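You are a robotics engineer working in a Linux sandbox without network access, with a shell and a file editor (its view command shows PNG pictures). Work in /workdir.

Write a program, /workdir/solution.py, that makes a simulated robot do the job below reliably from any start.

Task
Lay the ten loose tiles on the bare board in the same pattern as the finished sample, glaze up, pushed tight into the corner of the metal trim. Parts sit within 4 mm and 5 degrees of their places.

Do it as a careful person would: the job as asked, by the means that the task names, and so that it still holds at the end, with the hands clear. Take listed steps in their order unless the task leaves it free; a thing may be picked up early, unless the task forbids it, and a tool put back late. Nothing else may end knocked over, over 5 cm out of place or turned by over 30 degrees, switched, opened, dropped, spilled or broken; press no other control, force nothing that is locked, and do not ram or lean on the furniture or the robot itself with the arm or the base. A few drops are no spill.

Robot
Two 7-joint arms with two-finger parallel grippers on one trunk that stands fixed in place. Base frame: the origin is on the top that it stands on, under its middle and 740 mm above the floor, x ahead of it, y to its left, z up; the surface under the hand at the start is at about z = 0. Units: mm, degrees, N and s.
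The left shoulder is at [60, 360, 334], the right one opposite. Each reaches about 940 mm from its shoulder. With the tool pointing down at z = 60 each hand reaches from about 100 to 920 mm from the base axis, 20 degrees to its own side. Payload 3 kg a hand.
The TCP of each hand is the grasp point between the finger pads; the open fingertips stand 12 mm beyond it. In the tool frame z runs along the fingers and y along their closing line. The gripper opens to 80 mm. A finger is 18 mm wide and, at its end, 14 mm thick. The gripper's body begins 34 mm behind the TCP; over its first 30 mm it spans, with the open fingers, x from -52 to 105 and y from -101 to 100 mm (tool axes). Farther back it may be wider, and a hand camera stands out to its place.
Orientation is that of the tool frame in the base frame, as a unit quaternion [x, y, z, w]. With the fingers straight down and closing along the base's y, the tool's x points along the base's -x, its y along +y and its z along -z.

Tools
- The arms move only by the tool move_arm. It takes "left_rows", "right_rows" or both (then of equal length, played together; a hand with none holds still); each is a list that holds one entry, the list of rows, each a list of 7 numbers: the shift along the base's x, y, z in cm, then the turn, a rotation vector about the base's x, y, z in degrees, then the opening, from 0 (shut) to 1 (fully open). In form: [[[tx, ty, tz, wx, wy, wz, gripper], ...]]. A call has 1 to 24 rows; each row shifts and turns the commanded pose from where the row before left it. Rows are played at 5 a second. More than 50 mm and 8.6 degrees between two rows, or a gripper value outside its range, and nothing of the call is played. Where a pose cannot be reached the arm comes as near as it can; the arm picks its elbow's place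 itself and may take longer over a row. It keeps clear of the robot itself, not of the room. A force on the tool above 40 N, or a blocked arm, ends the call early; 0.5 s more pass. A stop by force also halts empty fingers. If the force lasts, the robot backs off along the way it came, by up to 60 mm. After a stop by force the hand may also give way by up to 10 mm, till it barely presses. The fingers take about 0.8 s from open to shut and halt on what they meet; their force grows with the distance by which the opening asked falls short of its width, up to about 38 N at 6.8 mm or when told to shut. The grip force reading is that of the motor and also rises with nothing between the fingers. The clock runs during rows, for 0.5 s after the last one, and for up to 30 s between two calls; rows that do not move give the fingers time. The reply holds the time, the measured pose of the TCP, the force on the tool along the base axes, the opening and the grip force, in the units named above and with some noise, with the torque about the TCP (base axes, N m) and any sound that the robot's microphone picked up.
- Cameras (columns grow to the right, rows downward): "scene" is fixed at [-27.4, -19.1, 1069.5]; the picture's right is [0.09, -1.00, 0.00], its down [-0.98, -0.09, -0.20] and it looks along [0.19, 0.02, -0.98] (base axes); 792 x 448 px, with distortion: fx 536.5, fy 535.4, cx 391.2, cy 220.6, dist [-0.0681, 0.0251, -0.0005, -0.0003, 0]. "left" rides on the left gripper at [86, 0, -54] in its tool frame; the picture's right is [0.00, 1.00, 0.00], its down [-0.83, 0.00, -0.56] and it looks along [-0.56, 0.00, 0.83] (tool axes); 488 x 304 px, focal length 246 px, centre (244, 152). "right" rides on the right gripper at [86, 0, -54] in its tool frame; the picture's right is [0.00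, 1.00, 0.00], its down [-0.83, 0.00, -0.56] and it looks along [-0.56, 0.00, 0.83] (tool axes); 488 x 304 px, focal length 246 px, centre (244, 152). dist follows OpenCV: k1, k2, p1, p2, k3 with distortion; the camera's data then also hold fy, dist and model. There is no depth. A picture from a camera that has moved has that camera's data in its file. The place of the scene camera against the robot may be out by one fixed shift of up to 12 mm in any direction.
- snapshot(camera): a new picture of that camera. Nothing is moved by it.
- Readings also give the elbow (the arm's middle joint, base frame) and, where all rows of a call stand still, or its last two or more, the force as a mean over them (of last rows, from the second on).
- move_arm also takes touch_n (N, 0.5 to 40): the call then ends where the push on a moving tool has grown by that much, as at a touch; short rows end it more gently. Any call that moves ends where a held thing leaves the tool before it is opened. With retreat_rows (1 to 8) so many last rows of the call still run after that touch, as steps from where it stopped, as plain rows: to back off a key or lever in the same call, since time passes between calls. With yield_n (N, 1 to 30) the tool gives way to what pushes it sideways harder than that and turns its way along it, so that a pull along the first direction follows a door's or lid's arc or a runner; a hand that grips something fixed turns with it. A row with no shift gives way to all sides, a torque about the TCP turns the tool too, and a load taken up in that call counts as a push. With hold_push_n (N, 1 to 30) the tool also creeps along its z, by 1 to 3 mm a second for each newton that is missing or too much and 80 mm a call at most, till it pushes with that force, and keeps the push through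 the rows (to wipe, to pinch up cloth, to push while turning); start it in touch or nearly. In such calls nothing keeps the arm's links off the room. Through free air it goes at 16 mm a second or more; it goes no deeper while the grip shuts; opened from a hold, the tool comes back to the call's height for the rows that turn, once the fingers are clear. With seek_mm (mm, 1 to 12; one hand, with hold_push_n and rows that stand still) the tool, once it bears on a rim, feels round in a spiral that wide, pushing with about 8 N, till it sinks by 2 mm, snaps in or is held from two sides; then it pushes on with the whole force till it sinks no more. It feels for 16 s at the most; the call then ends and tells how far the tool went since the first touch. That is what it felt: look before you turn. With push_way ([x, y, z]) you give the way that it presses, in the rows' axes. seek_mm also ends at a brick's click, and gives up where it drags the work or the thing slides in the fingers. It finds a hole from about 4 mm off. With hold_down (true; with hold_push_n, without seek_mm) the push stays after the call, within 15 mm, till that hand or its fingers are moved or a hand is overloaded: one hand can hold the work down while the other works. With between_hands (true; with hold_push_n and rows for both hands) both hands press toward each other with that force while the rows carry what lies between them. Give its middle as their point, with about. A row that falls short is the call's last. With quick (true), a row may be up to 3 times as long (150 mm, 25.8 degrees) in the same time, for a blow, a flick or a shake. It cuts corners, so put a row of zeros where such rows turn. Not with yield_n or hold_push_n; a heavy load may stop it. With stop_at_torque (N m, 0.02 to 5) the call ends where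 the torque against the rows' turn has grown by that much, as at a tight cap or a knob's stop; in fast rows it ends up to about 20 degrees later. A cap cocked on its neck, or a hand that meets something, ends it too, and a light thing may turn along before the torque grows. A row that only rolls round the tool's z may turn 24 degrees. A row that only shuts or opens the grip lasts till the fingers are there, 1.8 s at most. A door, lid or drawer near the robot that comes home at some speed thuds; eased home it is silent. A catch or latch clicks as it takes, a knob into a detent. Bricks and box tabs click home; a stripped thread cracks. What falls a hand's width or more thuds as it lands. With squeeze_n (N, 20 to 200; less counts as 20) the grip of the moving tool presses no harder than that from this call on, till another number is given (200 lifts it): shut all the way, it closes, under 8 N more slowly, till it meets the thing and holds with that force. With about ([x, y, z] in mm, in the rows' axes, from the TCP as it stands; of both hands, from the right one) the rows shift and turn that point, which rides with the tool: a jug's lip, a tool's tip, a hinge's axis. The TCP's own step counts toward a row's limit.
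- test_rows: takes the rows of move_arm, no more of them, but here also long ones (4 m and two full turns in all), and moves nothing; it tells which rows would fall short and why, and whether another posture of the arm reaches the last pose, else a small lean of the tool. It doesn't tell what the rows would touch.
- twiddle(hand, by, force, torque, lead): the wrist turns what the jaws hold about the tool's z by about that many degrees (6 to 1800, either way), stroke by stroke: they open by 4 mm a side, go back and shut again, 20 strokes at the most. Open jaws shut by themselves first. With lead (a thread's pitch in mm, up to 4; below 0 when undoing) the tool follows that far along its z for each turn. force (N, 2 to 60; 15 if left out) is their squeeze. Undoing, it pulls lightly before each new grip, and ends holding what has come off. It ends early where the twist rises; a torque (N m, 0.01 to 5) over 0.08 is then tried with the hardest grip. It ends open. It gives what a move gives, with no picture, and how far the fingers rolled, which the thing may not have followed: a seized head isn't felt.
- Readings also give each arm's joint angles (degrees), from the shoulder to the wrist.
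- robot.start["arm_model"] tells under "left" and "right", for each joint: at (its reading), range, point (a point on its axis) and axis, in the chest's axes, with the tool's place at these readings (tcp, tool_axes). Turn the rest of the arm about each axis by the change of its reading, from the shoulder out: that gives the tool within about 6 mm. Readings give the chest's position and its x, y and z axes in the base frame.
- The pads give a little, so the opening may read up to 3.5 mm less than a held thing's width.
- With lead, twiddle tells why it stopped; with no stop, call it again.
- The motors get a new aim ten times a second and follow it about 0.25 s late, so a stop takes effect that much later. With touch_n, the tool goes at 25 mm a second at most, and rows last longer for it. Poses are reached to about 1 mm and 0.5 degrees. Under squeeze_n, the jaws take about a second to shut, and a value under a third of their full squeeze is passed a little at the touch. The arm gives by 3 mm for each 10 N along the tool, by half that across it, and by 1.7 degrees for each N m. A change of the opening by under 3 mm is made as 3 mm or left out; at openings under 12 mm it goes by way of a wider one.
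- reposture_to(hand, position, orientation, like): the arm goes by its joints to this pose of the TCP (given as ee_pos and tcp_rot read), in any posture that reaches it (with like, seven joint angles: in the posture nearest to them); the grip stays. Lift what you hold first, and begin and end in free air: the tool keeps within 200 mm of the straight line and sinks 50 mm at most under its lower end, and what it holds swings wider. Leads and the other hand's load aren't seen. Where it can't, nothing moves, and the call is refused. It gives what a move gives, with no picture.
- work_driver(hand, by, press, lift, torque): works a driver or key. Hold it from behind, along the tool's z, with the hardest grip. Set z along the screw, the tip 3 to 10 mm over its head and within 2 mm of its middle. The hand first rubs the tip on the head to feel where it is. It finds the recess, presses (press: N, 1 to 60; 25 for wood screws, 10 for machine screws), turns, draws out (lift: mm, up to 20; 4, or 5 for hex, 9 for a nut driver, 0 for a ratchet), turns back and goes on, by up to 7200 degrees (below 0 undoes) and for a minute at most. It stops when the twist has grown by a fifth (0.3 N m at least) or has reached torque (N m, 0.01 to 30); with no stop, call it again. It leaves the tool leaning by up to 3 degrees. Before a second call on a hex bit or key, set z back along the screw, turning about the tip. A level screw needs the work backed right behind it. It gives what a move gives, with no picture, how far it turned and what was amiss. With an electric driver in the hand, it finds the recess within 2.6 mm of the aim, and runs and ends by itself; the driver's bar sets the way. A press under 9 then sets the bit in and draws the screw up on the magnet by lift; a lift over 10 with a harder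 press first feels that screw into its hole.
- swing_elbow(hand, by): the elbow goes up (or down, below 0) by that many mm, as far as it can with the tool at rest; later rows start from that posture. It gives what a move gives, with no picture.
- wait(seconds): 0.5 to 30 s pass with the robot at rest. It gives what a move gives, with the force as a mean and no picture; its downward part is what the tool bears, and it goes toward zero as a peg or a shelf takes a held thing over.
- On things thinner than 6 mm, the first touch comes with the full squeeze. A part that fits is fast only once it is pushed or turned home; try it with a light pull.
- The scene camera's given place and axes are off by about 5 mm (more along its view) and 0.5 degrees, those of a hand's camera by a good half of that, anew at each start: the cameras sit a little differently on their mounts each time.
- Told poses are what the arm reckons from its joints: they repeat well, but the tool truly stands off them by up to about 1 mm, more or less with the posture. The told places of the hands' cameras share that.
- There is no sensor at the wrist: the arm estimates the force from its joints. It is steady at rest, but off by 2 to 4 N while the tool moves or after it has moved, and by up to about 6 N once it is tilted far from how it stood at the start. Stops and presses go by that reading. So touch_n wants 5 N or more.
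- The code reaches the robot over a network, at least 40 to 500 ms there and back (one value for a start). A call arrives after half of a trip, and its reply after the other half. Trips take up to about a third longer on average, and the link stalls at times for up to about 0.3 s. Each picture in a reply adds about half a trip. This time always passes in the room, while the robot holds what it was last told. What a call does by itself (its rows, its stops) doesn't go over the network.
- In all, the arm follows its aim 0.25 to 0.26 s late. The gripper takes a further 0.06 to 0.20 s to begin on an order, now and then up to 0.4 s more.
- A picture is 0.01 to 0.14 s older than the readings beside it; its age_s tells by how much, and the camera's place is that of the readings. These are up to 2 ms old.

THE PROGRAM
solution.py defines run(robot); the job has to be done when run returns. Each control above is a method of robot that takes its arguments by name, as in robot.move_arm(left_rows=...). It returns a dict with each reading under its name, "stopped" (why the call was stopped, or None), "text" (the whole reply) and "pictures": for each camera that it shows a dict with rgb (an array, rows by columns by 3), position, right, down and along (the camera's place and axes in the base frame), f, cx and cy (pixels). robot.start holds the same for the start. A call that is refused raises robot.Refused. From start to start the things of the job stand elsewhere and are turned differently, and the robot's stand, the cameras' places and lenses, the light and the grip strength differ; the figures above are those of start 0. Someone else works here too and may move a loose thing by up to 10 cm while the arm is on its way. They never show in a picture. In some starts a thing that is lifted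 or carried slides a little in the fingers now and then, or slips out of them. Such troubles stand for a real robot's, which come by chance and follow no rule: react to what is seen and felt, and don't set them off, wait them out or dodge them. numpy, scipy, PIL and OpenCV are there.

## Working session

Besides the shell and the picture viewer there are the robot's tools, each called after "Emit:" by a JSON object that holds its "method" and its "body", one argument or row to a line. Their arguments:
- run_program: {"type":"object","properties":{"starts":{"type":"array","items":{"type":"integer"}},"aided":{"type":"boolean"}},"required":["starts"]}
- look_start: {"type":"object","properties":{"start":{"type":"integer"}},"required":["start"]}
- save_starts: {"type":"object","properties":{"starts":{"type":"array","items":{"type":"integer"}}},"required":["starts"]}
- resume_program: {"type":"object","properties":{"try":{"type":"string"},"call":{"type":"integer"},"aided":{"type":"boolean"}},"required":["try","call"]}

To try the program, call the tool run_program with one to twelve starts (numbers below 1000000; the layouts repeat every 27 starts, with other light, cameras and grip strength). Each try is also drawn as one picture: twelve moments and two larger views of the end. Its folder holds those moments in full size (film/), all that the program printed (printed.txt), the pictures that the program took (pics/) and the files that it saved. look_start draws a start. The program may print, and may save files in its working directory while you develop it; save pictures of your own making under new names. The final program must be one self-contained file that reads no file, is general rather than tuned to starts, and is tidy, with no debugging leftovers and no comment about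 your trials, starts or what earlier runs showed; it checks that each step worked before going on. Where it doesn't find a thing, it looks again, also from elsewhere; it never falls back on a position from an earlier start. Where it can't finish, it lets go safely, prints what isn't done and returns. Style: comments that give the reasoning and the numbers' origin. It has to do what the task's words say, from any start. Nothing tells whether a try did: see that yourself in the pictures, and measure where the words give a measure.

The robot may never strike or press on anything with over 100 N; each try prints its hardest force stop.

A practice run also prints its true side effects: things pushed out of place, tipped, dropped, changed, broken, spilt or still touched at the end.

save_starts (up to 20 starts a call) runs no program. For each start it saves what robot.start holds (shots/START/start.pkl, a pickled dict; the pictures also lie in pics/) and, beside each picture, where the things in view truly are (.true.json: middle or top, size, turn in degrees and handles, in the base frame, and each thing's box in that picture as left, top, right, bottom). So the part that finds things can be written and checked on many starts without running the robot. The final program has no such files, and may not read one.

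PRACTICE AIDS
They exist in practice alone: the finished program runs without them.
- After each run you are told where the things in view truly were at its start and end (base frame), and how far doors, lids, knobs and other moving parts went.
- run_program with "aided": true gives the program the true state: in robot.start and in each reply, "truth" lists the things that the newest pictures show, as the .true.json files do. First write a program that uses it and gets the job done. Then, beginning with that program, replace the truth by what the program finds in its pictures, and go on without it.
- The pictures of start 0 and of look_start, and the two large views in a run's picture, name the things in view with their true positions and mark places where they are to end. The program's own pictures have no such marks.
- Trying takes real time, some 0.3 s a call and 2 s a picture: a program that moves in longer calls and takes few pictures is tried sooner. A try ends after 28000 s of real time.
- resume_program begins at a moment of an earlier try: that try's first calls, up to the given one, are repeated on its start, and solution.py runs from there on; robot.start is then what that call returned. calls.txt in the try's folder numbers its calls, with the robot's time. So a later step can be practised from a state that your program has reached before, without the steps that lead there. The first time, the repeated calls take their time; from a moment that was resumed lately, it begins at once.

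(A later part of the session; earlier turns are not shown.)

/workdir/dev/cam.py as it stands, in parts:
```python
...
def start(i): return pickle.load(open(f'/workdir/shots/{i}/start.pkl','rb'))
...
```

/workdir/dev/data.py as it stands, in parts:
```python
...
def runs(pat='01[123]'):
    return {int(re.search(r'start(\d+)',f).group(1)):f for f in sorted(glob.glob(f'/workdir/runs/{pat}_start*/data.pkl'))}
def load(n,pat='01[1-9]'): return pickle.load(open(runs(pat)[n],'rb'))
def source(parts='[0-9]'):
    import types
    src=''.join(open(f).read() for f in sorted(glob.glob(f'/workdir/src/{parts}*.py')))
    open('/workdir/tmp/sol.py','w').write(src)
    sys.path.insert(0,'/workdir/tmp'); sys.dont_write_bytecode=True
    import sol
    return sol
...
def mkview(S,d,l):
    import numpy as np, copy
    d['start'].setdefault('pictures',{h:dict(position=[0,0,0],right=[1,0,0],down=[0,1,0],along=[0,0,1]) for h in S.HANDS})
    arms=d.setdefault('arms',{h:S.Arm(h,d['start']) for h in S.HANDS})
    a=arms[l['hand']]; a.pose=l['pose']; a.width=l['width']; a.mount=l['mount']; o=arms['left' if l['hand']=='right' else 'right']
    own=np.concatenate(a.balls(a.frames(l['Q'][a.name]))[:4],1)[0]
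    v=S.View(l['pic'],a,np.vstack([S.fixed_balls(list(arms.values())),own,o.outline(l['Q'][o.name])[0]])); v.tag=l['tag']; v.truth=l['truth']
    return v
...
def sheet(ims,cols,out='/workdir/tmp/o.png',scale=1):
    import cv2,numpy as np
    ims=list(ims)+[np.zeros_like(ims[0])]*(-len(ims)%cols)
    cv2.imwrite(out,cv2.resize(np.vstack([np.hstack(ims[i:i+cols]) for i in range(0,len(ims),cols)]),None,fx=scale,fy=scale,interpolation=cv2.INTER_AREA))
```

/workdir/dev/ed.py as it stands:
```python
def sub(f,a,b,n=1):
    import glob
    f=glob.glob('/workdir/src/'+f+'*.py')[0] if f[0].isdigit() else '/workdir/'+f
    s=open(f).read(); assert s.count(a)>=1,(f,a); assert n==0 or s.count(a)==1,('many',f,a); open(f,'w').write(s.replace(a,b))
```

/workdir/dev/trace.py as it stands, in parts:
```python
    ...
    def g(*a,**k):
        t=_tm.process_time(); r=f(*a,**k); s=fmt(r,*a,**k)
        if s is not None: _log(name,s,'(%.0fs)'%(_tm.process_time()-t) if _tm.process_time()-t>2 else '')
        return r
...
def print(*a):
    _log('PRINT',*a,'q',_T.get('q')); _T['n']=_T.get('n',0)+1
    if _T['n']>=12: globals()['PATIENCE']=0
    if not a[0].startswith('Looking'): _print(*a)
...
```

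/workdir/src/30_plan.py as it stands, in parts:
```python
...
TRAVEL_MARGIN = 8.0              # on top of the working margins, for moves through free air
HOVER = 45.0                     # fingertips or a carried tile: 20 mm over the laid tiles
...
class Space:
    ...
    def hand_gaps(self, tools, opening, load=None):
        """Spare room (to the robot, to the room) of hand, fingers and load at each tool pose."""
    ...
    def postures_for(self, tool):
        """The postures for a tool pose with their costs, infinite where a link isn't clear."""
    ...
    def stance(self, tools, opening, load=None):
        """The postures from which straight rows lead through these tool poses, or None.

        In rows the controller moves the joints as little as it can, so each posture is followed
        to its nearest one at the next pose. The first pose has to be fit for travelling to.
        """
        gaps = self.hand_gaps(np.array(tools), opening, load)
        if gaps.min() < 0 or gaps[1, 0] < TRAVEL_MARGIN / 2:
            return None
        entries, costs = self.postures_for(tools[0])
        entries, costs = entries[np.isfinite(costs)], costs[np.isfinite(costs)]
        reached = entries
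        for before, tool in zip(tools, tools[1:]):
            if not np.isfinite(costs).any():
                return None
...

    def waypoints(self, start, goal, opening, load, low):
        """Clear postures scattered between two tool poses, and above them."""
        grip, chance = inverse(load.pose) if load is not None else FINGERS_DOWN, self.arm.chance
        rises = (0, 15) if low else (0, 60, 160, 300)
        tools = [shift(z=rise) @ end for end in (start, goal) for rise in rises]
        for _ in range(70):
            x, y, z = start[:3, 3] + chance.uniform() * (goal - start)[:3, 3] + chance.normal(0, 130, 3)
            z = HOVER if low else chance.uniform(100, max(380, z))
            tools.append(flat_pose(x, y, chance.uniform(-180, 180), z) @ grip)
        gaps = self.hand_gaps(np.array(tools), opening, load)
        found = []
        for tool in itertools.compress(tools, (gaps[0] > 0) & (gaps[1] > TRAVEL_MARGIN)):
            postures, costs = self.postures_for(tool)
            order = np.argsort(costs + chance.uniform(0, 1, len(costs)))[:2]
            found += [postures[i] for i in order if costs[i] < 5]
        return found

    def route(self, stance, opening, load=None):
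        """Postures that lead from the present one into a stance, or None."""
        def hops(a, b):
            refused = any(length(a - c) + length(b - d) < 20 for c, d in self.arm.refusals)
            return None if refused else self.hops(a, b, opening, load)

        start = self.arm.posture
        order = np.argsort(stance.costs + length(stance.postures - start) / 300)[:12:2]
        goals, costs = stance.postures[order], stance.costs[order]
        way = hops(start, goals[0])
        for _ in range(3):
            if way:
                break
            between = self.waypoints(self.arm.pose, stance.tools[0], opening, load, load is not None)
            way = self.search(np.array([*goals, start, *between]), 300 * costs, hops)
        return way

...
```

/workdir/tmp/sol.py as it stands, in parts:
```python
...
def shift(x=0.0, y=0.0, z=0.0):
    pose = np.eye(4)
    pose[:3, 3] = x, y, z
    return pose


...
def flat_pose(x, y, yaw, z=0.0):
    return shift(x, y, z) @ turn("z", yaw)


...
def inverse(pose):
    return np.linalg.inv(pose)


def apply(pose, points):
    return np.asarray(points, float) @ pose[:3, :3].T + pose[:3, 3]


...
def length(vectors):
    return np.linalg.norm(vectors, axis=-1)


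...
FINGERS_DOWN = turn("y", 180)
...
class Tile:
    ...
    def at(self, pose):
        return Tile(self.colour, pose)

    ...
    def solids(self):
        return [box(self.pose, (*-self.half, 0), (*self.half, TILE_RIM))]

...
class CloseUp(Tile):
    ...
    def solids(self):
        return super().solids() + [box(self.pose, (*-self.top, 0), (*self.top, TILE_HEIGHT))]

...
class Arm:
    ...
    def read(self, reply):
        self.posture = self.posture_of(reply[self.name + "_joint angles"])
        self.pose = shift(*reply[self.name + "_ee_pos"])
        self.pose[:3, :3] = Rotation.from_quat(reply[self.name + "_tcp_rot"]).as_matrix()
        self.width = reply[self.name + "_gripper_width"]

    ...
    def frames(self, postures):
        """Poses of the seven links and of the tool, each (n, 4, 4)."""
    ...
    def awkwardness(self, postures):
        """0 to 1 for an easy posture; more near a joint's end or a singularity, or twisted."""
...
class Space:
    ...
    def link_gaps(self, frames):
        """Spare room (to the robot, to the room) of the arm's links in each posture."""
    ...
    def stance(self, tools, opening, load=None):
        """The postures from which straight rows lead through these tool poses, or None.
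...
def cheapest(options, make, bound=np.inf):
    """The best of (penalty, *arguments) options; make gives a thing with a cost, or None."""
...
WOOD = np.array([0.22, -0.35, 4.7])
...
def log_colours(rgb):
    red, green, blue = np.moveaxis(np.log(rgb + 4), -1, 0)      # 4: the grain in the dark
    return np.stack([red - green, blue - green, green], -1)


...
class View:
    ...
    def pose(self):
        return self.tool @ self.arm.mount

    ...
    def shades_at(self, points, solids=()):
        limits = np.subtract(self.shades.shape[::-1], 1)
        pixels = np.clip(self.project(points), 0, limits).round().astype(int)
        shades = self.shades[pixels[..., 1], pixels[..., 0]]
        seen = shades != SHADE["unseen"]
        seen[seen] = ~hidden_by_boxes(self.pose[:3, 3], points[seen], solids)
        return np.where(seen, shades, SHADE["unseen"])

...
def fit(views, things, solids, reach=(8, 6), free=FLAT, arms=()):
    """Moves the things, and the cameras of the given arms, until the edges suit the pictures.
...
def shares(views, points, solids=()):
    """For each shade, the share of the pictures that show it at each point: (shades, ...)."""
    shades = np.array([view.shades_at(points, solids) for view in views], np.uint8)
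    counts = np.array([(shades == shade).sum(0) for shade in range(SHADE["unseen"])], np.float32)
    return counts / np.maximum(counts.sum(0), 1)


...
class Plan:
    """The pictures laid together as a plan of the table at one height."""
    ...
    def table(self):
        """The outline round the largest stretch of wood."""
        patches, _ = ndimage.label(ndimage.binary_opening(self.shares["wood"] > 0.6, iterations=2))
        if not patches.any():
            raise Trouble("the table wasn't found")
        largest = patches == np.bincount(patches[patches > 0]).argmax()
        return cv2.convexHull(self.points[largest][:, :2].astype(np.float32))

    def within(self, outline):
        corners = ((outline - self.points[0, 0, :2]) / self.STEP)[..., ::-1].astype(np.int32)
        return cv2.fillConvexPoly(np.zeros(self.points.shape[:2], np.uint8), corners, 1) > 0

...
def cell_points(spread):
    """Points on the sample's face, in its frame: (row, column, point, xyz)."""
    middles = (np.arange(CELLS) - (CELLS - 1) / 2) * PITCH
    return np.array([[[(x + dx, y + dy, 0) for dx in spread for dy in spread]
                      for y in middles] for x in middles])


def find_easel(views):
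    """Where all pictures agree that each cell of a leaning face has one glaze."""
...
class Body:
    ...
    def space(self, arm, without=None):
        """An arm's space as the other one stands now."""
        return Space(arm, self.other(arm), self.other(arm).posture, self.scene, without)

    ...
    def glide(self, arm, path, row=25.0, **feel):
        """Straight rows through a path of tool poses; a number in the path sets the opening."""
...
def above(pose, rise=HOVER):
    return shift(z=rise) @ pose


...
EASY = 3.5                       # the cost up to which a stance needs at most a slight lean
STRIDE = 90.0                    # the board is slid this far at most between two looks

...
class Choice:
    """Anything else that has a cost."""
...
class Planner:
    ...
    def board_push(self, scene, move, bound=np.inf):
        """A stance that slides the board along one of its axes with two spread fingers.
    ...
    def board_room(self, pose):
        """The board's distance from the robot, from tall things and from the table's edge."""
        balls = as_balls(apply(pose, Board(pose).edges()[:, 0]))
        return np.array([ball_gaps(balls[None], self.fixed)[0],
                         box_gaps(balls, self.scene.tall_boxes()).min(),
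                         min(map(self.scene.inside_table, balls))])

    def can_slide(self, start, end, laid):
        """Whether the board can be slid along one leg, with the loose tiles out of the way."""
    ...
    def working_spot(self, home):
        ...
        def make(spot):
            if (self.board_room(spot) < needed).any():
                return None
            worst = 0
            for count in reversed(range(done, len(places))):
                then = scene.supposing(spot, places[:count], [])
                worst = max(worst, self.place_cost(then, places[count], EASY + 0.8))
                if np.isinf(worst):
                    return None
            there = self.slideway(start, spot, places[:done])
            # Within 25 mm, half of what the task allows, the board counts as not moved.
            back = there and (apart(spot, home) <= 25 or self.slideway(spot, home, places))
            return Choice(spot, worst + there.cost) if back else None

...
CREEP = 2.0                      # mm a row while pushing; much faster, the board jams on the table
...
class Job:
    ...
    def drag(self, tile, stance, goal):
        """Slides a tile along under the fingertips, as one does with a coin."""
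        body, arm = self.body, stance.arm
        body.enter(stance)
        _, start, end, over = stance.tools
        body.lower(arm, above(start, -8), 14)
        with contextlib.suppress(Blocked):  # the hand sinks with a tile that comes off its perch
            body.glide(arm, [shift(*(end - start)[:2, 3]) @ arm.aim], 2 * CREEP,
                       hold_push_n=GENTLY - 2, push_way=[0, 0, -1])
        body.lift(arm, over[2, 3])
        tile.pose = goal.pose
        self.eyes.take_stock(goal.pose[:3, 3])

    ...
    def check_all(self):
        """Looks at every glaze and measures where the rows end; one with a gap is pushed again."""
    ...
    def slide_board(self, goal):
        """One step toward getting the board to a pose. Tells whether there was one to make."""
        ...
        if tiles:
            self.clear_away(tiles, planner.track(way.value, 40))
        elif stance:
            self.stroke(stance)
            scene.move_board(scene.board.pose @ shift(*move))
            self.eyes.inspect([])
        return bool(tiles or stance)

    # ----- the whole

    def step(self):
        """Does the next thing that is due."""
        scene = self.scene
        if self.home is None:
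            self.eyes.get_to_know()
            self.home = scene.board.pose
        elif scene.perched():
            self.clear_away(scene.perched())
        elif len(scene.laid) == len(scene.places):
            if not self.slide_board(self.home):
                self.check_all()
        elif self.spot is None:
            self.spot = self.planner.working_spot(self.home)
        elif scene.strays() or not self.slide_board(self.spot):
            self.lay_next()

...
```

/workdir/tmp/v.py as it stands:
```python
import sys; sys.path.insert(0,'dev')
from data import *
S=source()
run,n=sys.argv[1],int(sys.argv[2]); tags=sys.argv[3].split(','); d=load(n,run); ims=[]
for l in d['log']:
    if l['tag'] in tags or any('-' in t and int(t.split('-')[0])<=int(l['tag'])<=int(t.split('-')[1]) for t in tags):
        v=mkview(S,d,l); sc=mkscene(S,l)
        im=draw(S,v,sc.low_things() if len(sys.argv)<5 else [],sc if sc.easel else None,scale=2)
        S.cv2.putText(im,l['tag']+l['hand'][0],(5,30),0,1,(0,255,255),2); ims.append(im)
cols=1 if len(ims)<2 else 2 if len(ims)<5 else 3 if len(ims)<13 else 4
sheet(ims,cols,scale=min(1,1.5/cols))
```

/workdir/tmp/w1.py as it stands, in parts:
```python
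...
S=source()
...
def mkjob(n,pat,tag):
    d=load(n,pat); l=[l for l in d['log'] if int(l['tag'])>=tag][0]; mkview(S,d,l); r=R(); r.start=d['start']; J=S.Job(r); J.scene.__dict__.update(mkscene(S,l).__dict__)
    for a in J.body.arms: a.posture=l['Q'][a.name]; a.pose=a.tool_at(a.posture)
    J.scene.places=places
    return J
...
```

```bash
cd /workdir && cat > tmp/e4.py <<'E'
import sys; sys.path.insert(0,'dev')
from ed import sub
s=open('src/30_plan.py').read()
a=s.index('    def waypoints'); b=s.index('    def route')
s=s[:a]+'''    def waypoints(self, start, goal, opening, load):
        """Clear postures scattered between two tool poses and close round each; low with a load."""
        low, chance = load is not None, self.arm.chance
        grip = inverse(load.pose) if low else FINGERS_DOWN
        rises = (0, 15) if low else (0, 60, 160, 300)
        tools = [shift(z=rise) @ end for end in (start, goal) for rise in rises]
        tools += [shift(*chance.normal(0, 70, 2)) @ end for end in (start, goal) for _ in range(12)]
        for _ in range(60):
            x, y, z = chance.normal(start[:3, 3] + chance.uniform() * (goal - start)[:3, 3], 130)
            z = HOVER if low else chance.uniform(100, max(380, z))
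            tools.append(flat_pose(x, y, chance.uniform(-180, 180), z) @ grip)
        gaps = self.hand_gaps(np.array(tools), opening, load)
        found = []
        for tool in itertools.compress(tools, (gaps[0] > 0) & (gaps[1] > TRAVEL_MARGIN)):
            postures, costs = self.postures_for(tool)
            order = np.argsort(costs + chance.uniform(0, 1, len(costs)))
            # One for each third of a turn of the forearm, so that a way can roll it over.
            _, firsts = np.unique(np.rint(postures[order, 4] / 120), return_index=True)
            found += [postures[i] for i in order[firsts] if costs[i] < 6]
        return found

'''+s[b:]
open('src/30_plan.py','w').write(s)
sub('30',', opening, load, load is not None)',', opening, load)')
E
python3 tmp/e4.py; python3 tmp/g8.py 019
```

```text
147 286 l [ -90.   20.   34. -147.  143.  199.   -9.] [ -68.   23.   -0. -136.    0.  159.   25.] 17 None 1.4 [47. 46.] 169
147 297 l [ -40.   20.  -35. -148. -142.  199.   84.] [ -68.   23.   -0. -136.    0.  159.   25.] 17 None 1.3 [48. 46.] 170
147 414 r [  -2.   16.    1. -150.   -1.  166.  -51.] [  39.   18.   31. -150.  147.  197. -166.] 6 None 4.6 [234.  46.] 266
147 425 r [  -3.   16.    1. -150.   -1.  166. -141.] [  38.   18.   31. -150.  147.  197. -166.] 6 None 5.0 [249.  45.] 266
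147 436 r [  -1.   16.   -1. -150.    1.  166.   37.] [  37.   18.   32. -150.  147.  197. -167.] 6 None 6.1 [229.  45.] 266
147 447 r [  -2.   15.   -1. -152.    1.  167.  -54.] [  83.   19.  -31. -148. -146.  198.  -65.] 13 None 4.2 [225.  45.] 266
147 458 r [   2.   15.   -2. -152.    2.  167.   37.] [  39.   20.   32. -148.  146.  198.   15.] 13 None 4.4 [221.  45.] 266
147 469 r [  -1.   15.    0. -152.   -0.  166. -141.] [  38.   19.   32. -148.  146.  198. -165.] 8 None 5.4 [239.  45.] 266
163 216 l [   5.   18.   34. -151.  142.  197.  -87.] [ -47.   12.   -0. -158.    0.  170.   47.] 23 None 1.9 [80. 45.] 283
163 228 l [   7.   18.   31. -150.  146.  197.   88.] [ -47.   12.    0. -158.   -0.  169.   46.] 23 None 1.7 [81. 46.] 283
163 240 l [  52.   20.  -36. -148. -141.  199.  179.] [ -49.   13.    1. -155.   -0.  168.   44.] 21 None 2.1 [96. 45.] 284
163 506 l [  12.   12.    1. -157.   -0.  169.  -43.] [ -51.   19.   31. -149.  146.  197.   14.] 10 None 4.5 [198.  11.] 311
163 517 l [  20.   12.   -5. -157.    6.  169.  133.] [  -7.   19.  -31. -149. -146.  197.  -67.] 10 None 6.4 [206.  11.] 311
163 528 l [  13.   12.    0. -157.    1.  169.   47.] [ -51.   18.   31. -149.  146.  197.   14.] 10 None 5.4 [201.  46.] 311
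163 561 l [   7.   11.    1. -159.   -2.  170.   50.] [ -51.   19.   31. -149.  146.  197.   14.] 10 None 5.2 [186.  30.] 319
```

```bash
cd /workdir && cat > tmp/g9.py <<'E'
import sys; sys.path.insert(0,'dev'); sys.path.insert(0,'tmp')
from w1 import *
np.set_printoptions(precision=0,suppress=True,linewidth=200)
J=mkjob(147,'019',286); arm=J.body.arms[0]; J.scene.clutter=[]; sp=J.body.space(arm)
for r in (270,290,310,340,380):
    T=S.shift(60+r,360,58)@S.FINGERS_DOWN
    P,c=sp.postures_for(T); k=(P[:,1]>0)&(P[:,4]>=0); P,c=P[k],c[k]; o=np.argsort(P[:,4]); g=sp.link_gaps(arm.frames(P)); aw=arm.awkwardness(P)
    print(r)
    for i in o[::max(1,len(o)//9)]: print('  ',P[i],round(aw[i],1),g[:,i])
E
python3 tmp/g9.py
```

```text
270
   [  77.    9.  -58. -172.   63.  172.  -44.] 7.4 [-47. 133.]
   [  84.   12.  -64. -171.   69.  169.  -48.] 6.2 [-49. 133.]
   [  91.   17.  -69. -170.   75.  164.  -52.] 4.6 [-50. 133.]
   [ 100.   29.  -75. -169.   84.  152.  -56.] 2.6 [-48. 133.]
   [ 111.   59.  -77. -169.   96.  123.  -56.] 2.7 [-45. 133.]
   [ 118.   84.  -74. -170.  105.   99.  -52.] 4.3 [-39. 133.]
   [ -52.   29.   65. -157.  108.  208. -100.] 3.8 [ 21. 133.]
   [ -48.   26.   61. -156.  113.  205. -104.] 3.5 [ 31. 133.]
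   [ -44.   24.   58. -156.  117.  203. -108.] 3.7 [ 41. 133.]
   [ -41.   23.   54. -155.  121.  202. -112.] 4.4 [ 51. 133.]
   [ -38.   22.   51. -154.  125.  201. -116.] 5.3 [ 61. 133.]
   [ -13.   18.   19. -148.  160.  196.  204.] 6.5 [ 61. 133.]
290
   [  48.    6.  -36. -171.   40.  175.  -28.] 7.5 [ -6. 133.]
   [  55.    7.  -42. -171.   46.  174.  -32.] 6.9 [-14. 133.]
   [  62.    8.  -47. -170.   51.  173.  -36.] 6.3 [-20. 133.]
   [  69.   10.  -53. -169.   57.  171.  -40.] 5.5 [-25. 133.]
   [  75.   12.  -58. -168.   63.  169.  -44.] 4.7 [-29. 133.]
   [  82.   15.  -63. -167.   68.  165.  -48.] 3.7 [-31. 133.]
   [  89.   21.  -69. -166.   75.  160.  -52.] 2.4 [-31. 133.]
   [  99.   36.  -75. -165.   85.  145.  -56.] 1.5 [-30. 133.]
   [ 108.   62.  -77. -165.   95.  120.  -56.] 1.9 [-28. 133.]
   [ 115.   89.  -74. -166.  105.   95.  -52.] 3.9 [-24. 133.]
   [ -51.   32.   64. -153.  110.  211. -104.] 5.0 [ 47. 133.]
   [ -47.   29.   60. -152.  114.  208. -108.] 4.5 [ 57. 133.]
   [ -44.   27.   56. -151.  119.  205. -112.] 4.7 [ 62. 133.]
   [ -40.   25.   53. -150.  123.  204. -116.] 5.3 [ 61. 133.]
   [ -14.   20.   19. -144.  159.  198.  204.] 6.1 [ 60. 133.]
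310
   [   0.    5.    0. -170.    0.  176.    0.] 4.5 [ 51. 133.]
   [  14.    5.  -10. -170.   11.  175.   -8.] 4.9 [ 52. 133.]
   [  27.    6.  -21. -170.   23.  175.  -16.] 5.2 [ 44. 133.]
   [  41.    7.  -31. -169.   34.  174.  -24.] 5.0 [ 22. 133.]
   [  54.    9.  -42. -167.   45.  172.  -32.] 4.4 [  5. 133.]
   [  67.   12.  -52. -166.   56.  168.  -40.] 3.5 [ -7. 133.]
   [  81.   19.  -63. -164.   68.  162.  -48.] 2.2 [-12. 133.]
   [  98.   44.  -75. -162.   86.  138.  -56.] 1.6 [-12. 133.]
   [ 112.   92.  -75. -163.  105.   92.  -52.] 4.7 [ -8. 133.]
   [ -42.   29.   54. -147.  121.  208. -116.] 6.2 [ 60. 133.]
340
   [   0.    8.    0. -165.    0.  173.    0.] 1.4 [ 64. 133.]
   [   7.    8.   -5. -165.    6.  173.   -4.] 1.5 [ 64. 133.]
   [  13.    8.  -10. -165.   11.  173.   -8.] 1.7 [ 64. 133.]
   [  20.    8.  -16. -165.   17.  172.  -12.] 2.0 [ 65. 133.]
   [  27.    9.  -21. -165.   22.  172.  -16.] 2.2 [ 66. 133.]
   [  33.    9.  -26. -164.   28.  171.  -20.] 2.4 [ 61. 133.]
   [  40.   10.  -31. -164.   34.  171.  -24.] 2.5 [ 50. 133.]
   [  46.   11.  -36. -163.   39.  170.  -28.] 2.5 [ 41. 133.]
   [  53.   12.  -41. -162.   45.  168.  -32.] 2.4 [ 33. 133.]
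   [  59.   14.  -47. -162.   50.  167.  -36.] 2.2 [ 27. 133.]
   [  66.   16.  -52. -161.   56.  164.  -40.] 1.9 [ 22. 133.]
   [  72.   20.  -57. -160.   62.  161.  -44.] 1.6 [ 18. 133.]
   [  79.   24.  -62. -159.   68.  157.  -48.] 1.2 [ 16. 133.]
   [  86.   32.  -68. -158.   76.  149.  -52.] 1.3 [ 14. 133.]
   [ 107.   95.  -77. -158.  104.   90.  -52.] 5.9 [ 17. 133.]
   [ -15.   25.   21. -134.  158.  203.  204.] 6.1 [ 57. 133.]
   [ -13.   25.   17. -134.  162.  203.  200.] 6.3 [ 58. 133.]
380
   [   0.   11.    0. -159.    0.  170.    0.] 0.2 [ 80. 133.]
   [   6.   11.   -5. -158.    6.  170.   -4.] 0.3 [ 80. 133.]
   [  13.   11.  -10. -158.   11.  169.   -8.] 0.5 [ 81. 133.]
   [  19.   12.  -15. -158.   17.  169.  -12.] 0.6 [ 81. 133.]
   [  26.   12.  -21. -158.   22.  168.  -16.] 0.8 [ 82. 133.]
   [  32.   13.  -26. -157.   28.  168.  -20.] 0.9 [ 83. 133.]
   [  39.   14.  -31. -157.   33.  167.  -24.] 1.0 [ 84. 133.]
   [  45.   15.  -36. -156.   39.  166.  -28.] 1.1 [ 79. 133.]
   [  51.   17.  -41. -156.   44.  164.  -32.] 1.1 [ 71. 133.]
   [  57.   19.  -46. -155.   50.  162.  -36.] 1.0 [ 65. 133.]
   [  64.   22.  -52. -154.   56.  159.  -40.] 1.0 [ 60. 133.]
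   [  70.   26.  -57. -153.   62.  156.  -44.] 1.0 [ 55. 133.]
   [  76.   32.  -63. -152.   69.  150.  -48.] 1.2 [ 53. 133.]
   [  84.   42.  -69. -151.   77.  140.  -52.] 1.4 [ 51. 133.]
   [ 100.   95.  -79. -151.  103.   91.  -52.] 6.0 [ 51. 133.]
   [ -16.   30.   22. -126.  156.  208.  204.] 6.9 [ 54. 133.]
   [ -14.   29.   18. -126.  160.  207.  200.] 7.0 [ 55. 133.]
```

```bash
cd /workdir && cat > tmp/e5.py <<'E'
import sys; sys.path.insert(0,'dev')
from ed import sub
sub('30','''            order = np.argsort(costs + chance.uniform(0, 1, len(costs)))
            # One for each third of a turn of the forearm, so that a way can roll it over.
            _, firsts = np.unique(np.rint(postures[order, 4] / 120), return_index=True)
            found += [postures[i] for i in order[firsts] if costs[i] < 6]
''','''            order = np.argsort(costs + chance.uniform(0, 1, len(costs)))[:2]
            found += [postures[i] for i in order if costs[i] < 5]
''')
sub('30','''    def stance(self, tools, opening, load=None):''','''    def stance(self, tools, opening, load=None, gripping=False):''')
sub('30','''The first pose has to be fit for travelling to.
''','''The first pose has to be fit for travelling to.
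        A gripping hand mustn't have its forearm rolled over: it can't roll back and stay level.
''')
sub('30','''        entries, costs = entries[np.isfinite(costs)], costs[np.isfinite(costs)]
''','''        usable = np.isfinite(costs) & (np.abs(entries[:, 4]) < (80 if gripping else 180))
        entries, costs = entries[usable], costs[usable]
''')
sub('55','''    return cheapest(options, lambda tool, opening: space.stance([above(tool), tool], opening))''','''    return cheapest(options, lambda tool, gap: space.stance([above(tool), tool], gap, gripping=True))''')
sub('55','tile.at(inverse(grip)))','tile.at(inverse(grip)), gripping=True)')
E
python3 tmp/e5.py; tail -22 runs/019_start163/log.txt | cut -c1-200
cat > tmp/g10.py <<'E'
import sys; sys.path.insert(0,'dev'); sys.path.insert(0,'tmp')
from w1 import *
np.set_printoptions(precision=1,suppress=True,linewidth=200)
home=mkjob(163,'019',59).scene.board.pose
J=mkjob(163,'019',670); P=J.planner; b=J.scene.board.pose
move=(S.inverse(b@S.BOARD_MIDDLE)@home@S.BOARD_MIDDLE)[:2,3]; print(move)
for leg in np.diag(move):
    e=b@S.shift(*leg); print(np.array([P.board_room(p) for p in np.linspace(b,e,10)]).T, P.can_slide(b,e,places))
    for f in (1,.9,.7,.5): s=P.board_push(J.scene,leg*f); print(f,s and (s.arm.name,s.cost))
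E
python3 tmp/g10.py
```

```text
[620 1206s] board_correction [0.6 1.4] -0.5 q[0.85] 
[622 1209s] lower [226.3 166.9  27.5] off [0.2 0.2 0.2] dF [-0.4  0.8 -1. ]
[625 1213s] tile_correction white oblong tile [1.1 1. ] -0.4 q[0.9] 
[628 1218s] board_correction [0.6 0.2] -0.2 q[0.94] 
[630 1221s] lower [189.1 190.   26.7] off [-0.2  0.3 -0. ] dF [-0.8  0.9 -0.5]
[633 1226s] stroke r[214.9 188.5  71.7  -3.    0. ]c0.0 F [-4.1 -0.6  1.7] 
[635 1229s] board_correction [-0.3  0.1] 0.2 q[0.78] 
[637 1233s] lower [252.  252.2  26.7] off [-0.1  0.3 -0.2] dF [ 0.3  0.3 -1.2]
[640 1236s] stroke r[251.6 240.5  71.7  87.    0. ]c0.0 F [0.4 0.9 1.3] 
[642 1238s] inspect board [320.2 128.5  87. ] q[1.0] [0.4 0.7 0.2] 
[645 1242s] board_correction [-0.1  0.5] 0.1 q[0.91] 
[647 1246s] lower [313.6   2.2  26.7] off [-0.1  0.2  0.4] dF [ 1.2 -0.9 -0.3]
[652 1257s] stroke r[318.   85.9  71.7  87.    0. ]c0.0 F [ 0.8 -3.5  3.7] 
[654 1260s] inspect board [324.6 204.9  86.8] q[0.85]  
[656 1262s] board_correction [0.4 0.6] 0.0 q[0.92] 
[658 1266s] lower [317.9  78.8  26.7] off [ 0.1  0.1 -0.3] dF [-1.6  1.7 -1. ]
[663 1278s] stroke r[322.4 164.7  71.7  86.8   0. ]c0.0 F [-0.9 -2.9 -0.2] 
[665 1280s] inspect board [329.9 284.   86.5] q[0.81]  
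[672 1291s] inspect board [329.8 283.7  86.7] q[0.93] [-0.3  0.8  0.4] [0.4 0.4 0.1] [ 0.6 -1.   0.1] [ 0.6 -0.2  0.2] [0.9 0.8 0. ] [0.9 0.8 0. ] 
[675 1300s] PRINT All tiles lie tight in the sample's pattern. q [0.93]
[675 1300s] PRINT Not done: the board isn't back where it lay. q [0.93]
[675 1300s] real 1204 cpu 440
[ 2.1 80.1]
[[ 87.2  87.2  87.2  87.2  87.2  87.1  87.1  87.1  87.1  87.1]
 [ 19.8  19.8  19.8  19.8  19.7  19.7  19.7  19.7  19.7  19.7]
 [201.4 201.4 201.5 201.5 201.5 201.5 201.5 201.5 201.5 201.6]] True
1 ('right', np.float64(1.6324317425391976e-15))
0.9 ('right', np.float64(1.6501649351011666e-15))
0.7 ('right', np.float64(1.64909333478204e-15))
0.5 ('right', np.float64(1.6480221775189862e-15))
[[ 87.2  78.3  69.4  60.5  51.6  42.7  33.8  24.9  16.    7.2]
 [ 19.8  28.7  37.6  46.4  55.3  64.2  73.1  82.   90.9  99.8]
 [201.4 192.5 183.7 174.8 165.9 157.  148.1 139.2 130.3 121.4]] False
1 None
0.9 ('right', np.float64(5.227439924203758))
0.7 ('right', np.float64(4.628364225334664))
0.5 ('right', np.float64(4.545978199444429))
```

```bash
cd /workdir && grep -h -A5 "\] drag" runs/019_start16{6,9}/log.txt runs/019_start182/log.txt | cut -c1-210
```

```text
[301 506s] drag green oblong tile [196.3 279.4   0.   71.8   0. ] ('r[260.3 262.5  72.9 116.8  15. ]c2.5', array([262.8, 257.5,   0. ,  71.8,   0. ])) (2s)
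[310 534s] move_arm | stopped in row 17 (right hand): the force on the tool changed by as much as was asked
[310 534s] lower [193.8 284.4  19.9] off [0.4 0.3 6. ] dF [-1.2  1.1  1.6]
[312 535s] move_arm | stops so far: 1, the hardest at 40 N stopped in row 2 (right hand): the force on the tool passed its limit at 40 N (the readings are from after the stop); the commanded pose is now the mea
[322 554s] take_stock board [ 335.  -154.8    0.    90.     0. ] y[ 513 -342    0   65    0] w[ 230 -423    0  174    0] g[197 280   0  72   0] (4s)
[322 554s] fetch None 
--
[322 554s] drag green oblong tile [197.4 279.7   0.   71.8   0. ] ('r[261.3 262.9  72.9 116.8  15. ]c1.7', array([263.9, 257.9,   0. ,  71.8,   0. ])) 
[325 567s] move_arm | stops so far: 1, the hardest at 40 N stopped in row 17 (right hand): the force on the tool changed by as much as was asked
[325 567s] lower [194.8 284.7  19.9] off [0.5 0.1 5.9] dF [ 0.2 -0.7  0. ]
[336 589s] take_stock board [ 335.  -154.8    0.    90.     0. ] y[ 513 -342    0   65    0] w[ 230 -423    0  174    0] g[263 259   0  70   0] 
[336 589s] fetch green oblong tile r[263.1 258.6  12.9  69.9   0. ]c0.0 -> r[383.5 -58.3  25.6 180.    0. ]c0.0 grip -0 cost 0.1 
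[339 595s] tile_correction green oblong tile [0.  0.4] -0.1 q[0.98] 
--
[367 706s] drag green oblong tile [  81.6 -118.2    0.    29.9    0. ] ('l[ 104.1 -157.2   71.   119.9    0. ]c1.9', array([ 104.1, -157.2,    0. ,   29.9,    0. ])) 
[376 730s] move_arm | stopped in row 15 (left hand): the force on the tool changed by as much as was asked
[376 730s] lower [  81.6 -118.2   18. ] off [0.6 0.1 6.6] dF [-0.8  0.1  1.1]
[389 755s] take_stock board [307.8 -12.6   0.  -90.    0. ] y[481 199   0  78   0] g[ 105 -158    0   30    0] w[ 228 -456    0   55    0] 
[389 755s] fetch green oblong tile l[ 105.2 -157.7   12.9 -150.     0. ]c0.6 -> l[ 259.3 -109.1   25.6    0.     0. ]c0.0 grip -0 cost 0.6 
[392 760s] tile_correction green oblong tile [-0.7 -0.1] 0.1 q[0.92] 
--
[410 620s] drag white oblong tile [ 209.6 -329.     0.    92.2    0. ] ('l[ 251.9 -244.3   72.9 -132.8   15. ]c4.4', array([ 257.1, -277.6,    0. ,   92.2,    0. ])) (3s)
[417 642s] move_arm | stopped in row 17 (left hand): the force on the tool changed by as much as was asked
[417 642s] lower [ 204.3 -295.6   19.9] off [ 0.3 -0.1  5.9] dF [-1.4 -2.2  0.7]
[429 662s] take_stock board [254.4  80.8   0.  179.4   0. ] w[ 256 -277    0   92    0] 
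[429 662s] fetch white oblong tile l[ 256.2 -276.9   12.9  -87.9    0. ]c0.5 -> l[199.8 -15.1  25.6 179.4   0. ]c0.0 grip -0 cost 2.5 
[432 668s] tile_correction white oblong tile [ 0.2 -0.6] -0.1 q[0.98] 
```

```bash
cd /workdir && cat > tmp/e6.py <<'E'
import sys; sys.path.insert(0,'dev')
from ed import sub
sub('70','''            body.glide(arm, [shift(*(end - start)[:2, 3]) @ arm.aim], 2 * CREEP,
''','''            body.glide(arm, [arm.aim] * 6 + [shift(*(end - start)[:2, 3]) @ arm.aim], CREEP,
''')
sub('60','STRIDE = 90.0','STRIDE = 55.0')
sub('60','Choice(spot, worst + there.cost)','Choice(spot, (worst + there.cost) / 3)')
sub('70','''            if not self.slide_board(self.home):
                self.check_all()''','''            if not any(self.slide_board(self.short_of_home(by)) for by in (0, 15, 30)):
                self.check_all()''')
sub('70','''    # ----- the whole
''','''    def short_of_home(self, distance):
        away = (self.scene.board.pose - self.home)[:3, 3]
        return shift(*away * distance / max(length(away), distance, 1)) @ self.home

    # ----- the whole
''')
E
python3 tmp/e6.py; python3 tmp/v.py 019 162 1-37 x
```

```text
(no output)
```

View /workdir/tmp/o.png

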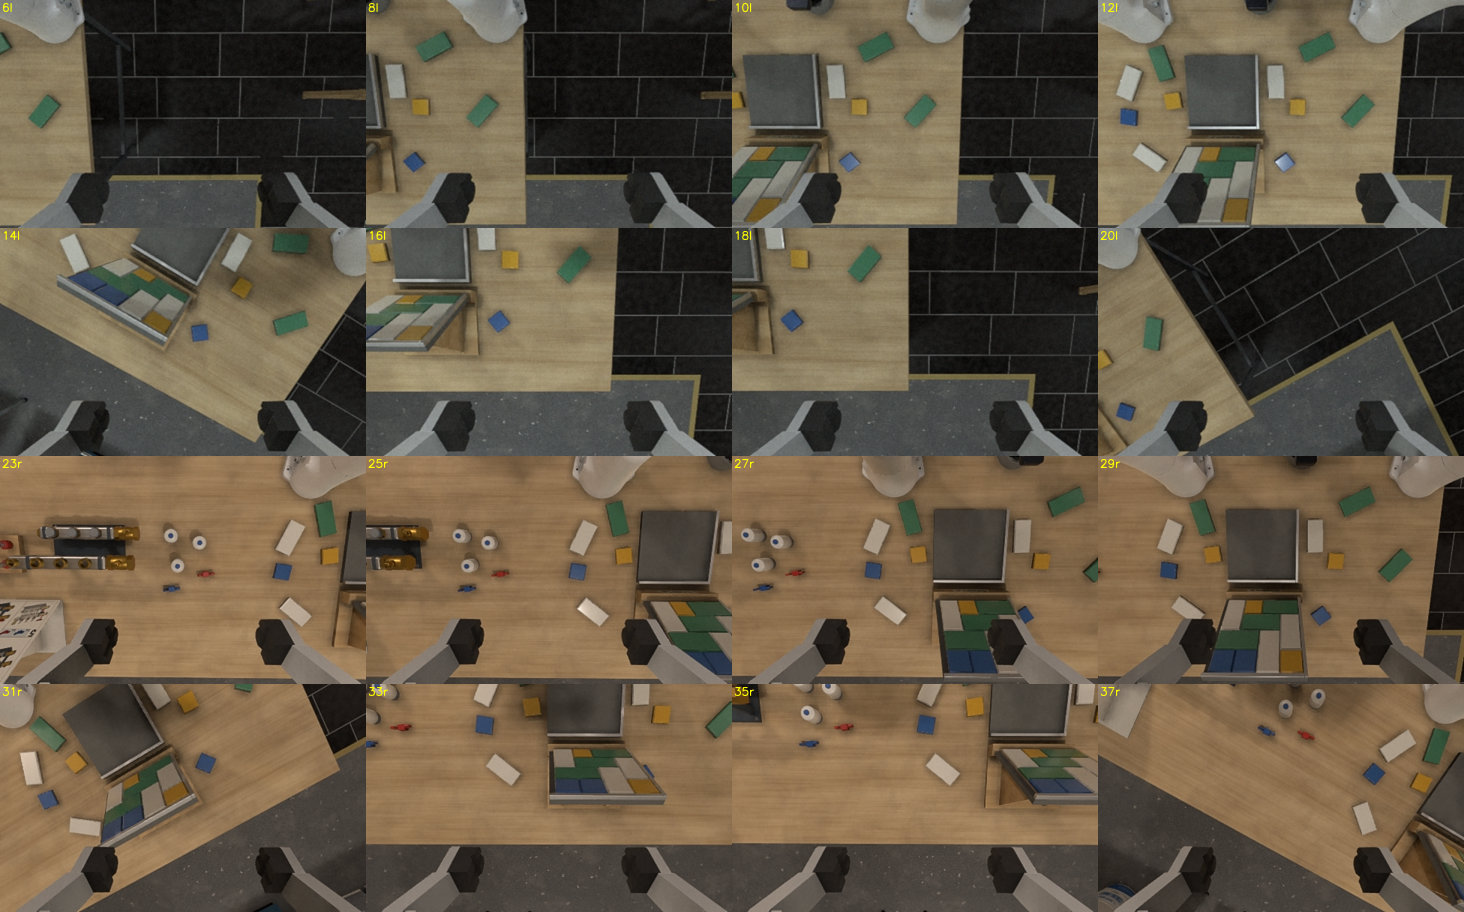

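```bash
cd /workdir && cat > tmp/sv.py <<'E'
import sys; sys.path.insert(0,'dev')
from data import *
import numpy as np, cv2
S=source()
def surveys(pats):
    """yields (name, d, views) for each get_to_know survey"""
    for pat in pats:
        for n in runs(pat):
            d=load(n,pat); log=open(runs(pat)[n].replace('data.pkl','log.txt')).read()
            L=[l for l in d['log'] if (l['scene']['fenced']==[(-1500,1500)] if 'fenced' in l['scene'] else l['scene']['clutter'] is None) and l['pose'][2,3]>400]
            m0={h:next(l['mount'] for l in d['log'] if l['hand']==h) for h in S.HANDS}
            for k in range(0,len(L)-13,16):
                views=[mkview(S,d,dict(l,mount=m0[l['hand']])) for l in L[k:k+16]]
                S.fit(views,[],list,(12,2),arms=list(d['arms'].values()))
                yield f'{n}.{k//16}',d,views
E
cat > tmp/g11.py <<'E'
import sys; sys.path.insert(0,'tmp')
from sv import *
ims=[]
for name,d,views in surveys(sys.argv[1:]):
    e=S.find_easel(views); p=S.Plan(views,0,e.solids()); t=p.table()
    im=np.dstack([p.covered*120,p.shares['wood']*200+p.covered*60,p.shares['wood']*255]).astype(np.uint8)
    w=p.within(t); im[w^S.ndimage.binary_erosion(w,iterations=2)]=(0,0,255); cv2.putText(im,name,(5,30),0,1,(255,255,255),2); ims.append(im)
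sheet(ims,3,scale=.6)
E
python3 tmp/g11.py 019 017
```

```text
(no output)
```

View /workdir/tmp/o.png

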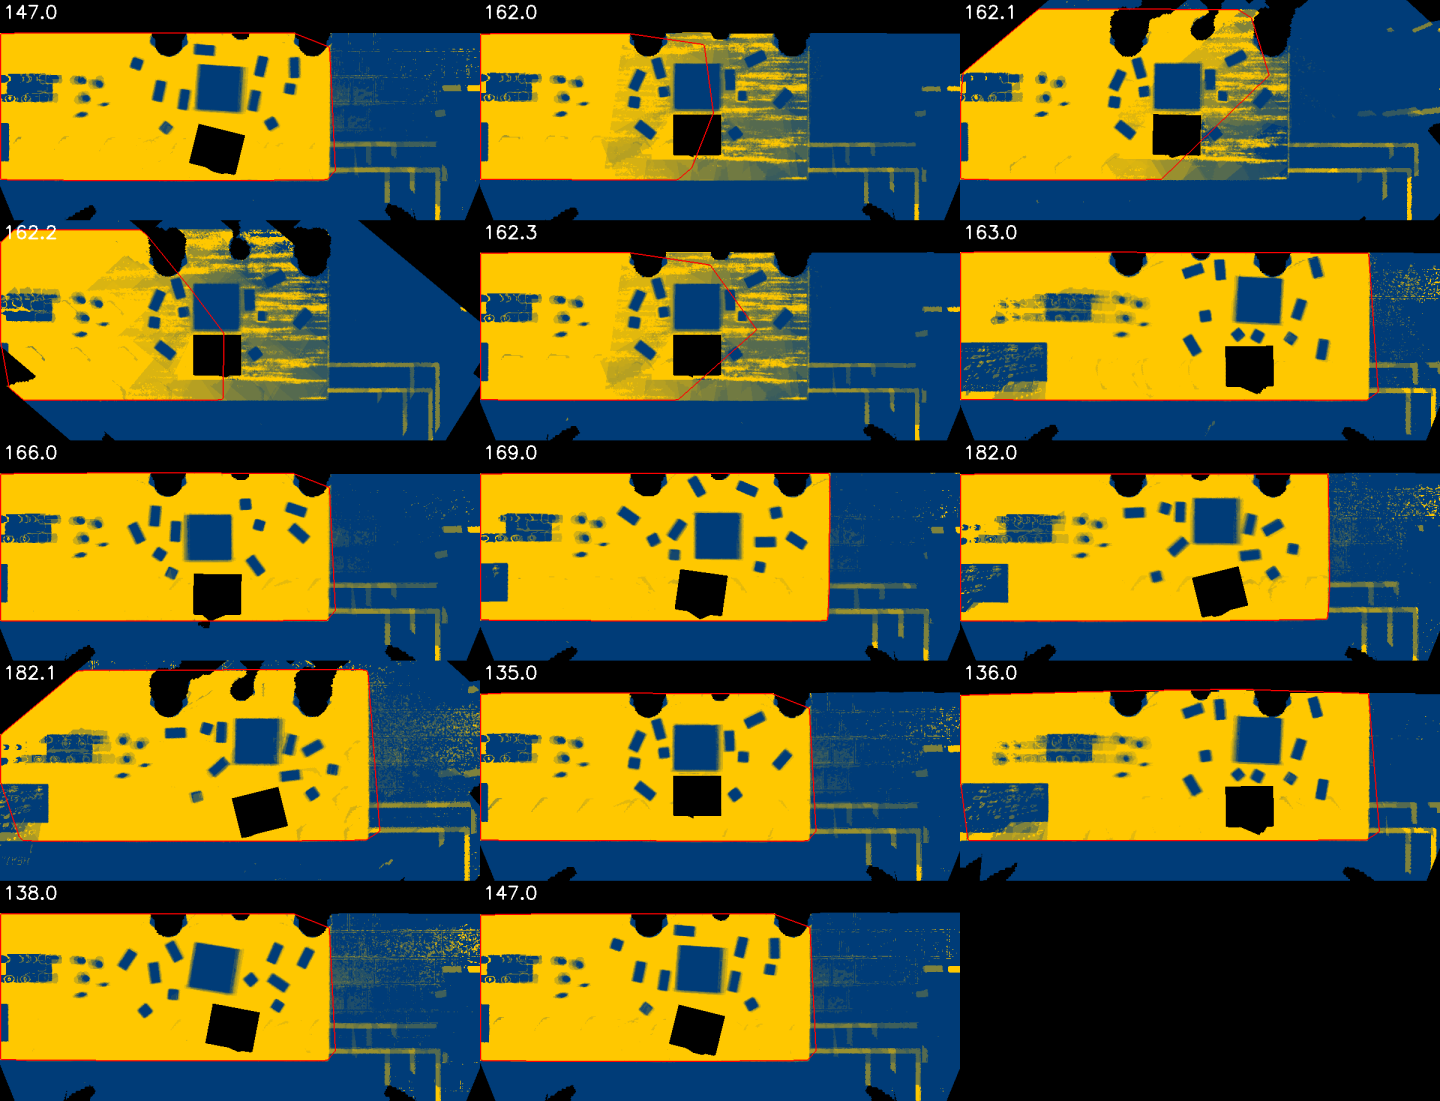

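```bash
cd /workdir && cat > tmp/g12.py <<'E'
import sys; sys.path.insert(0,'tmp')
from sv import *
np.set_printoptions(precision=2,suppress=True,linewidth=200)
A=[];B=[]
for pat in ('012','013','019','017'):
  for n in runs(pat):
    d=load(n,pat)
    for h in S.HANDS:
        W=[];G=[]
        for l in d['log'][:60]:
            if l['hand']!=h: continue
            c=S.log_colours(cv2.GaussianBlur(np.float32(l['pic']['rgb']),(0,0),.7))[::6,::6].reshape(-1,3)
            k=(S.length((c-S.WOOD)[:,:2])<.22)&(abs(c[:,2]-4.7)<.7)
            if k.mean()>.3: W.append(np.median(c[k],0))
        W=np.array(W); A.append(np.median(W,0)); B.append(W.std(0))
        if n in(162,182): print(n,h,A[-1],B[-1])
A=np.array(A);B=np.array(B); print(A.mean(0),A.std(0),A.min(0),A.max(0)); print(B.mean(0),B.max(0))
E
python3 tmp/g12.py
```

```text
162 left [ 0.11 -0.26  4.84] [0.   0.   0.03]
162 right [ 0.22 -0.33  4.75] [0.   0.   0.05]
182 left [ 0.22 -0.35  4.77] [0.   0.   0.06]
182 right [ 0.23 -0.35  4.59] [0.01 0.01 0.09]
[ 0.21 -0.34  4.73] [0.03 0.03 0.1 ] [ 0.11 -0.4   4.48] [ 0.29 -0.26  4.94]
[0.   0.01 0.08] [0.03 0.05 0.13]
```

```bash
cd /workdir && cat > tmp/e7.py <<'E'
import sys; sys.path.insert(0,'dev')
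from ed import sub
sub('40','''        some = colours[::4, ::4].reshape(-1, 3)
        for _ in range(3):
            wooden = length((some - self.arm.wood)[:, :2]) < 0.11   # grey lies 0.26 away
            if wooden.mean() > 0.05:
                self.arm.wood = np.median(some[wooden], axis=0)
        self.wood = self.arm.wood
''','''        # Casts go to about 0.15 and exposures to about 0.3; the floor is much darker.
        wooden = (length((colours - WOOD)[..., :2]) < 0.22) & (np.abs(colours - WOOD)[..., 2] < 0.6)
        if wooden.mean() > 0.1:
            self.arm.woods.append(np.median(colours[wooden], axis=0))
        self.wood = np.median(self.arm.woods or [WOOD], axis=0)
''')
sub('20','''        self.wood = WOOD                    # the table's colour in this camera; refined later''','''        self.woods = []                     # the table's colour in each of its pictures''')
sub('45','> 0.6, iterations=2))','> 0.6, iterations=5))')
E
python3 tmp/e7.py
cat > tmp/g13.py <<'E'
import sys; sys.path.insert(0,'tmp')
from sv import *
np.set_printoptions(precision=2,suppress=True,linewidth=200)
for name,d,views in surveys(sys.argv[1:]):
    e=S.find_easel(views); face=e.pose@S.FACE_ON_EASEL
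    g=S.shares(views,S.apply(face,S.cell_points([-14,0,14]))).mean(-1); o=np.sort(g[:4],0)
    i=np.unravel_index(o[-1].argmin(),(4,4))
    print(name,o[-1].min().round(2),(o[-1]-o[-2]).min().round(2),g[:,i[0],i[1]],S.Plan(views,0,e.solids()).table().reshape(-1,2).max(0))
    if name=='182.0': sheet([v.rgb[:,:,::-1].astype(np.uint8) for v in views if (v.shades_at(S.apply(face,S.cell_points([0])))!=7).mean()>.3],3)
E
python3 tmp/g13.py 019 017
```

```text
147.0 0.78 0.78 [0.78 0.   0.   0.   0.   0.   0.22] [753. 450.]
162.0 0.89 0.89 [0.   0.   0.   0.89 0.1  0.01 0.  ] [753. 453.]
162.1 0.73 0.73 [0.   0.   0.   0.73 0.27 0.   0.  ] [753. 456.]
162.2 0.56 0.56 [0.   0.   0.   0.56 0.44 0.   0.  ] [750. 453.]
162.3 0.9 0.9 [0.  0.  0.  0.9 0.1 0.  0. ] [750. 453.]
163.0 0.76 0.76 [0.   0.   0.   0.76 0.24 0.   0.  ] [750. 855.]
166.0 0.89 0.89 [0.89 0.   0.   0.   0.   0.   0.11] [753. 453.]
169.0 0.86 0.86 [0.86 0.   0.   0.   0.   0.   0.14] [753. 549.]
182.0 0.24 0.24 [0.   0.   0.   0.24 0.71 0.06 0.  ] [753. 648.]
182.1 0.67 0.67 [0.   0.   0.   0.67 0.33 0.   0.  ] [753. 651.]
135.0 0.74 0.74 [0.   0.   0.   0.74 0.26 0.   0.  ] [753. 456.]
136.0 0.72 0.72 [0.   0.   0.   0.72 0.28 0.   0.  ] [750. 852.]
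138.0 0.69 0.69 [0.   0.   0.   0.69 0.31 0.   0.  ] [750. 456.]
147.0 0.78 0.78 [0.78 0.   0.   0.   0.   0.   0.22] [753. 453.]
```

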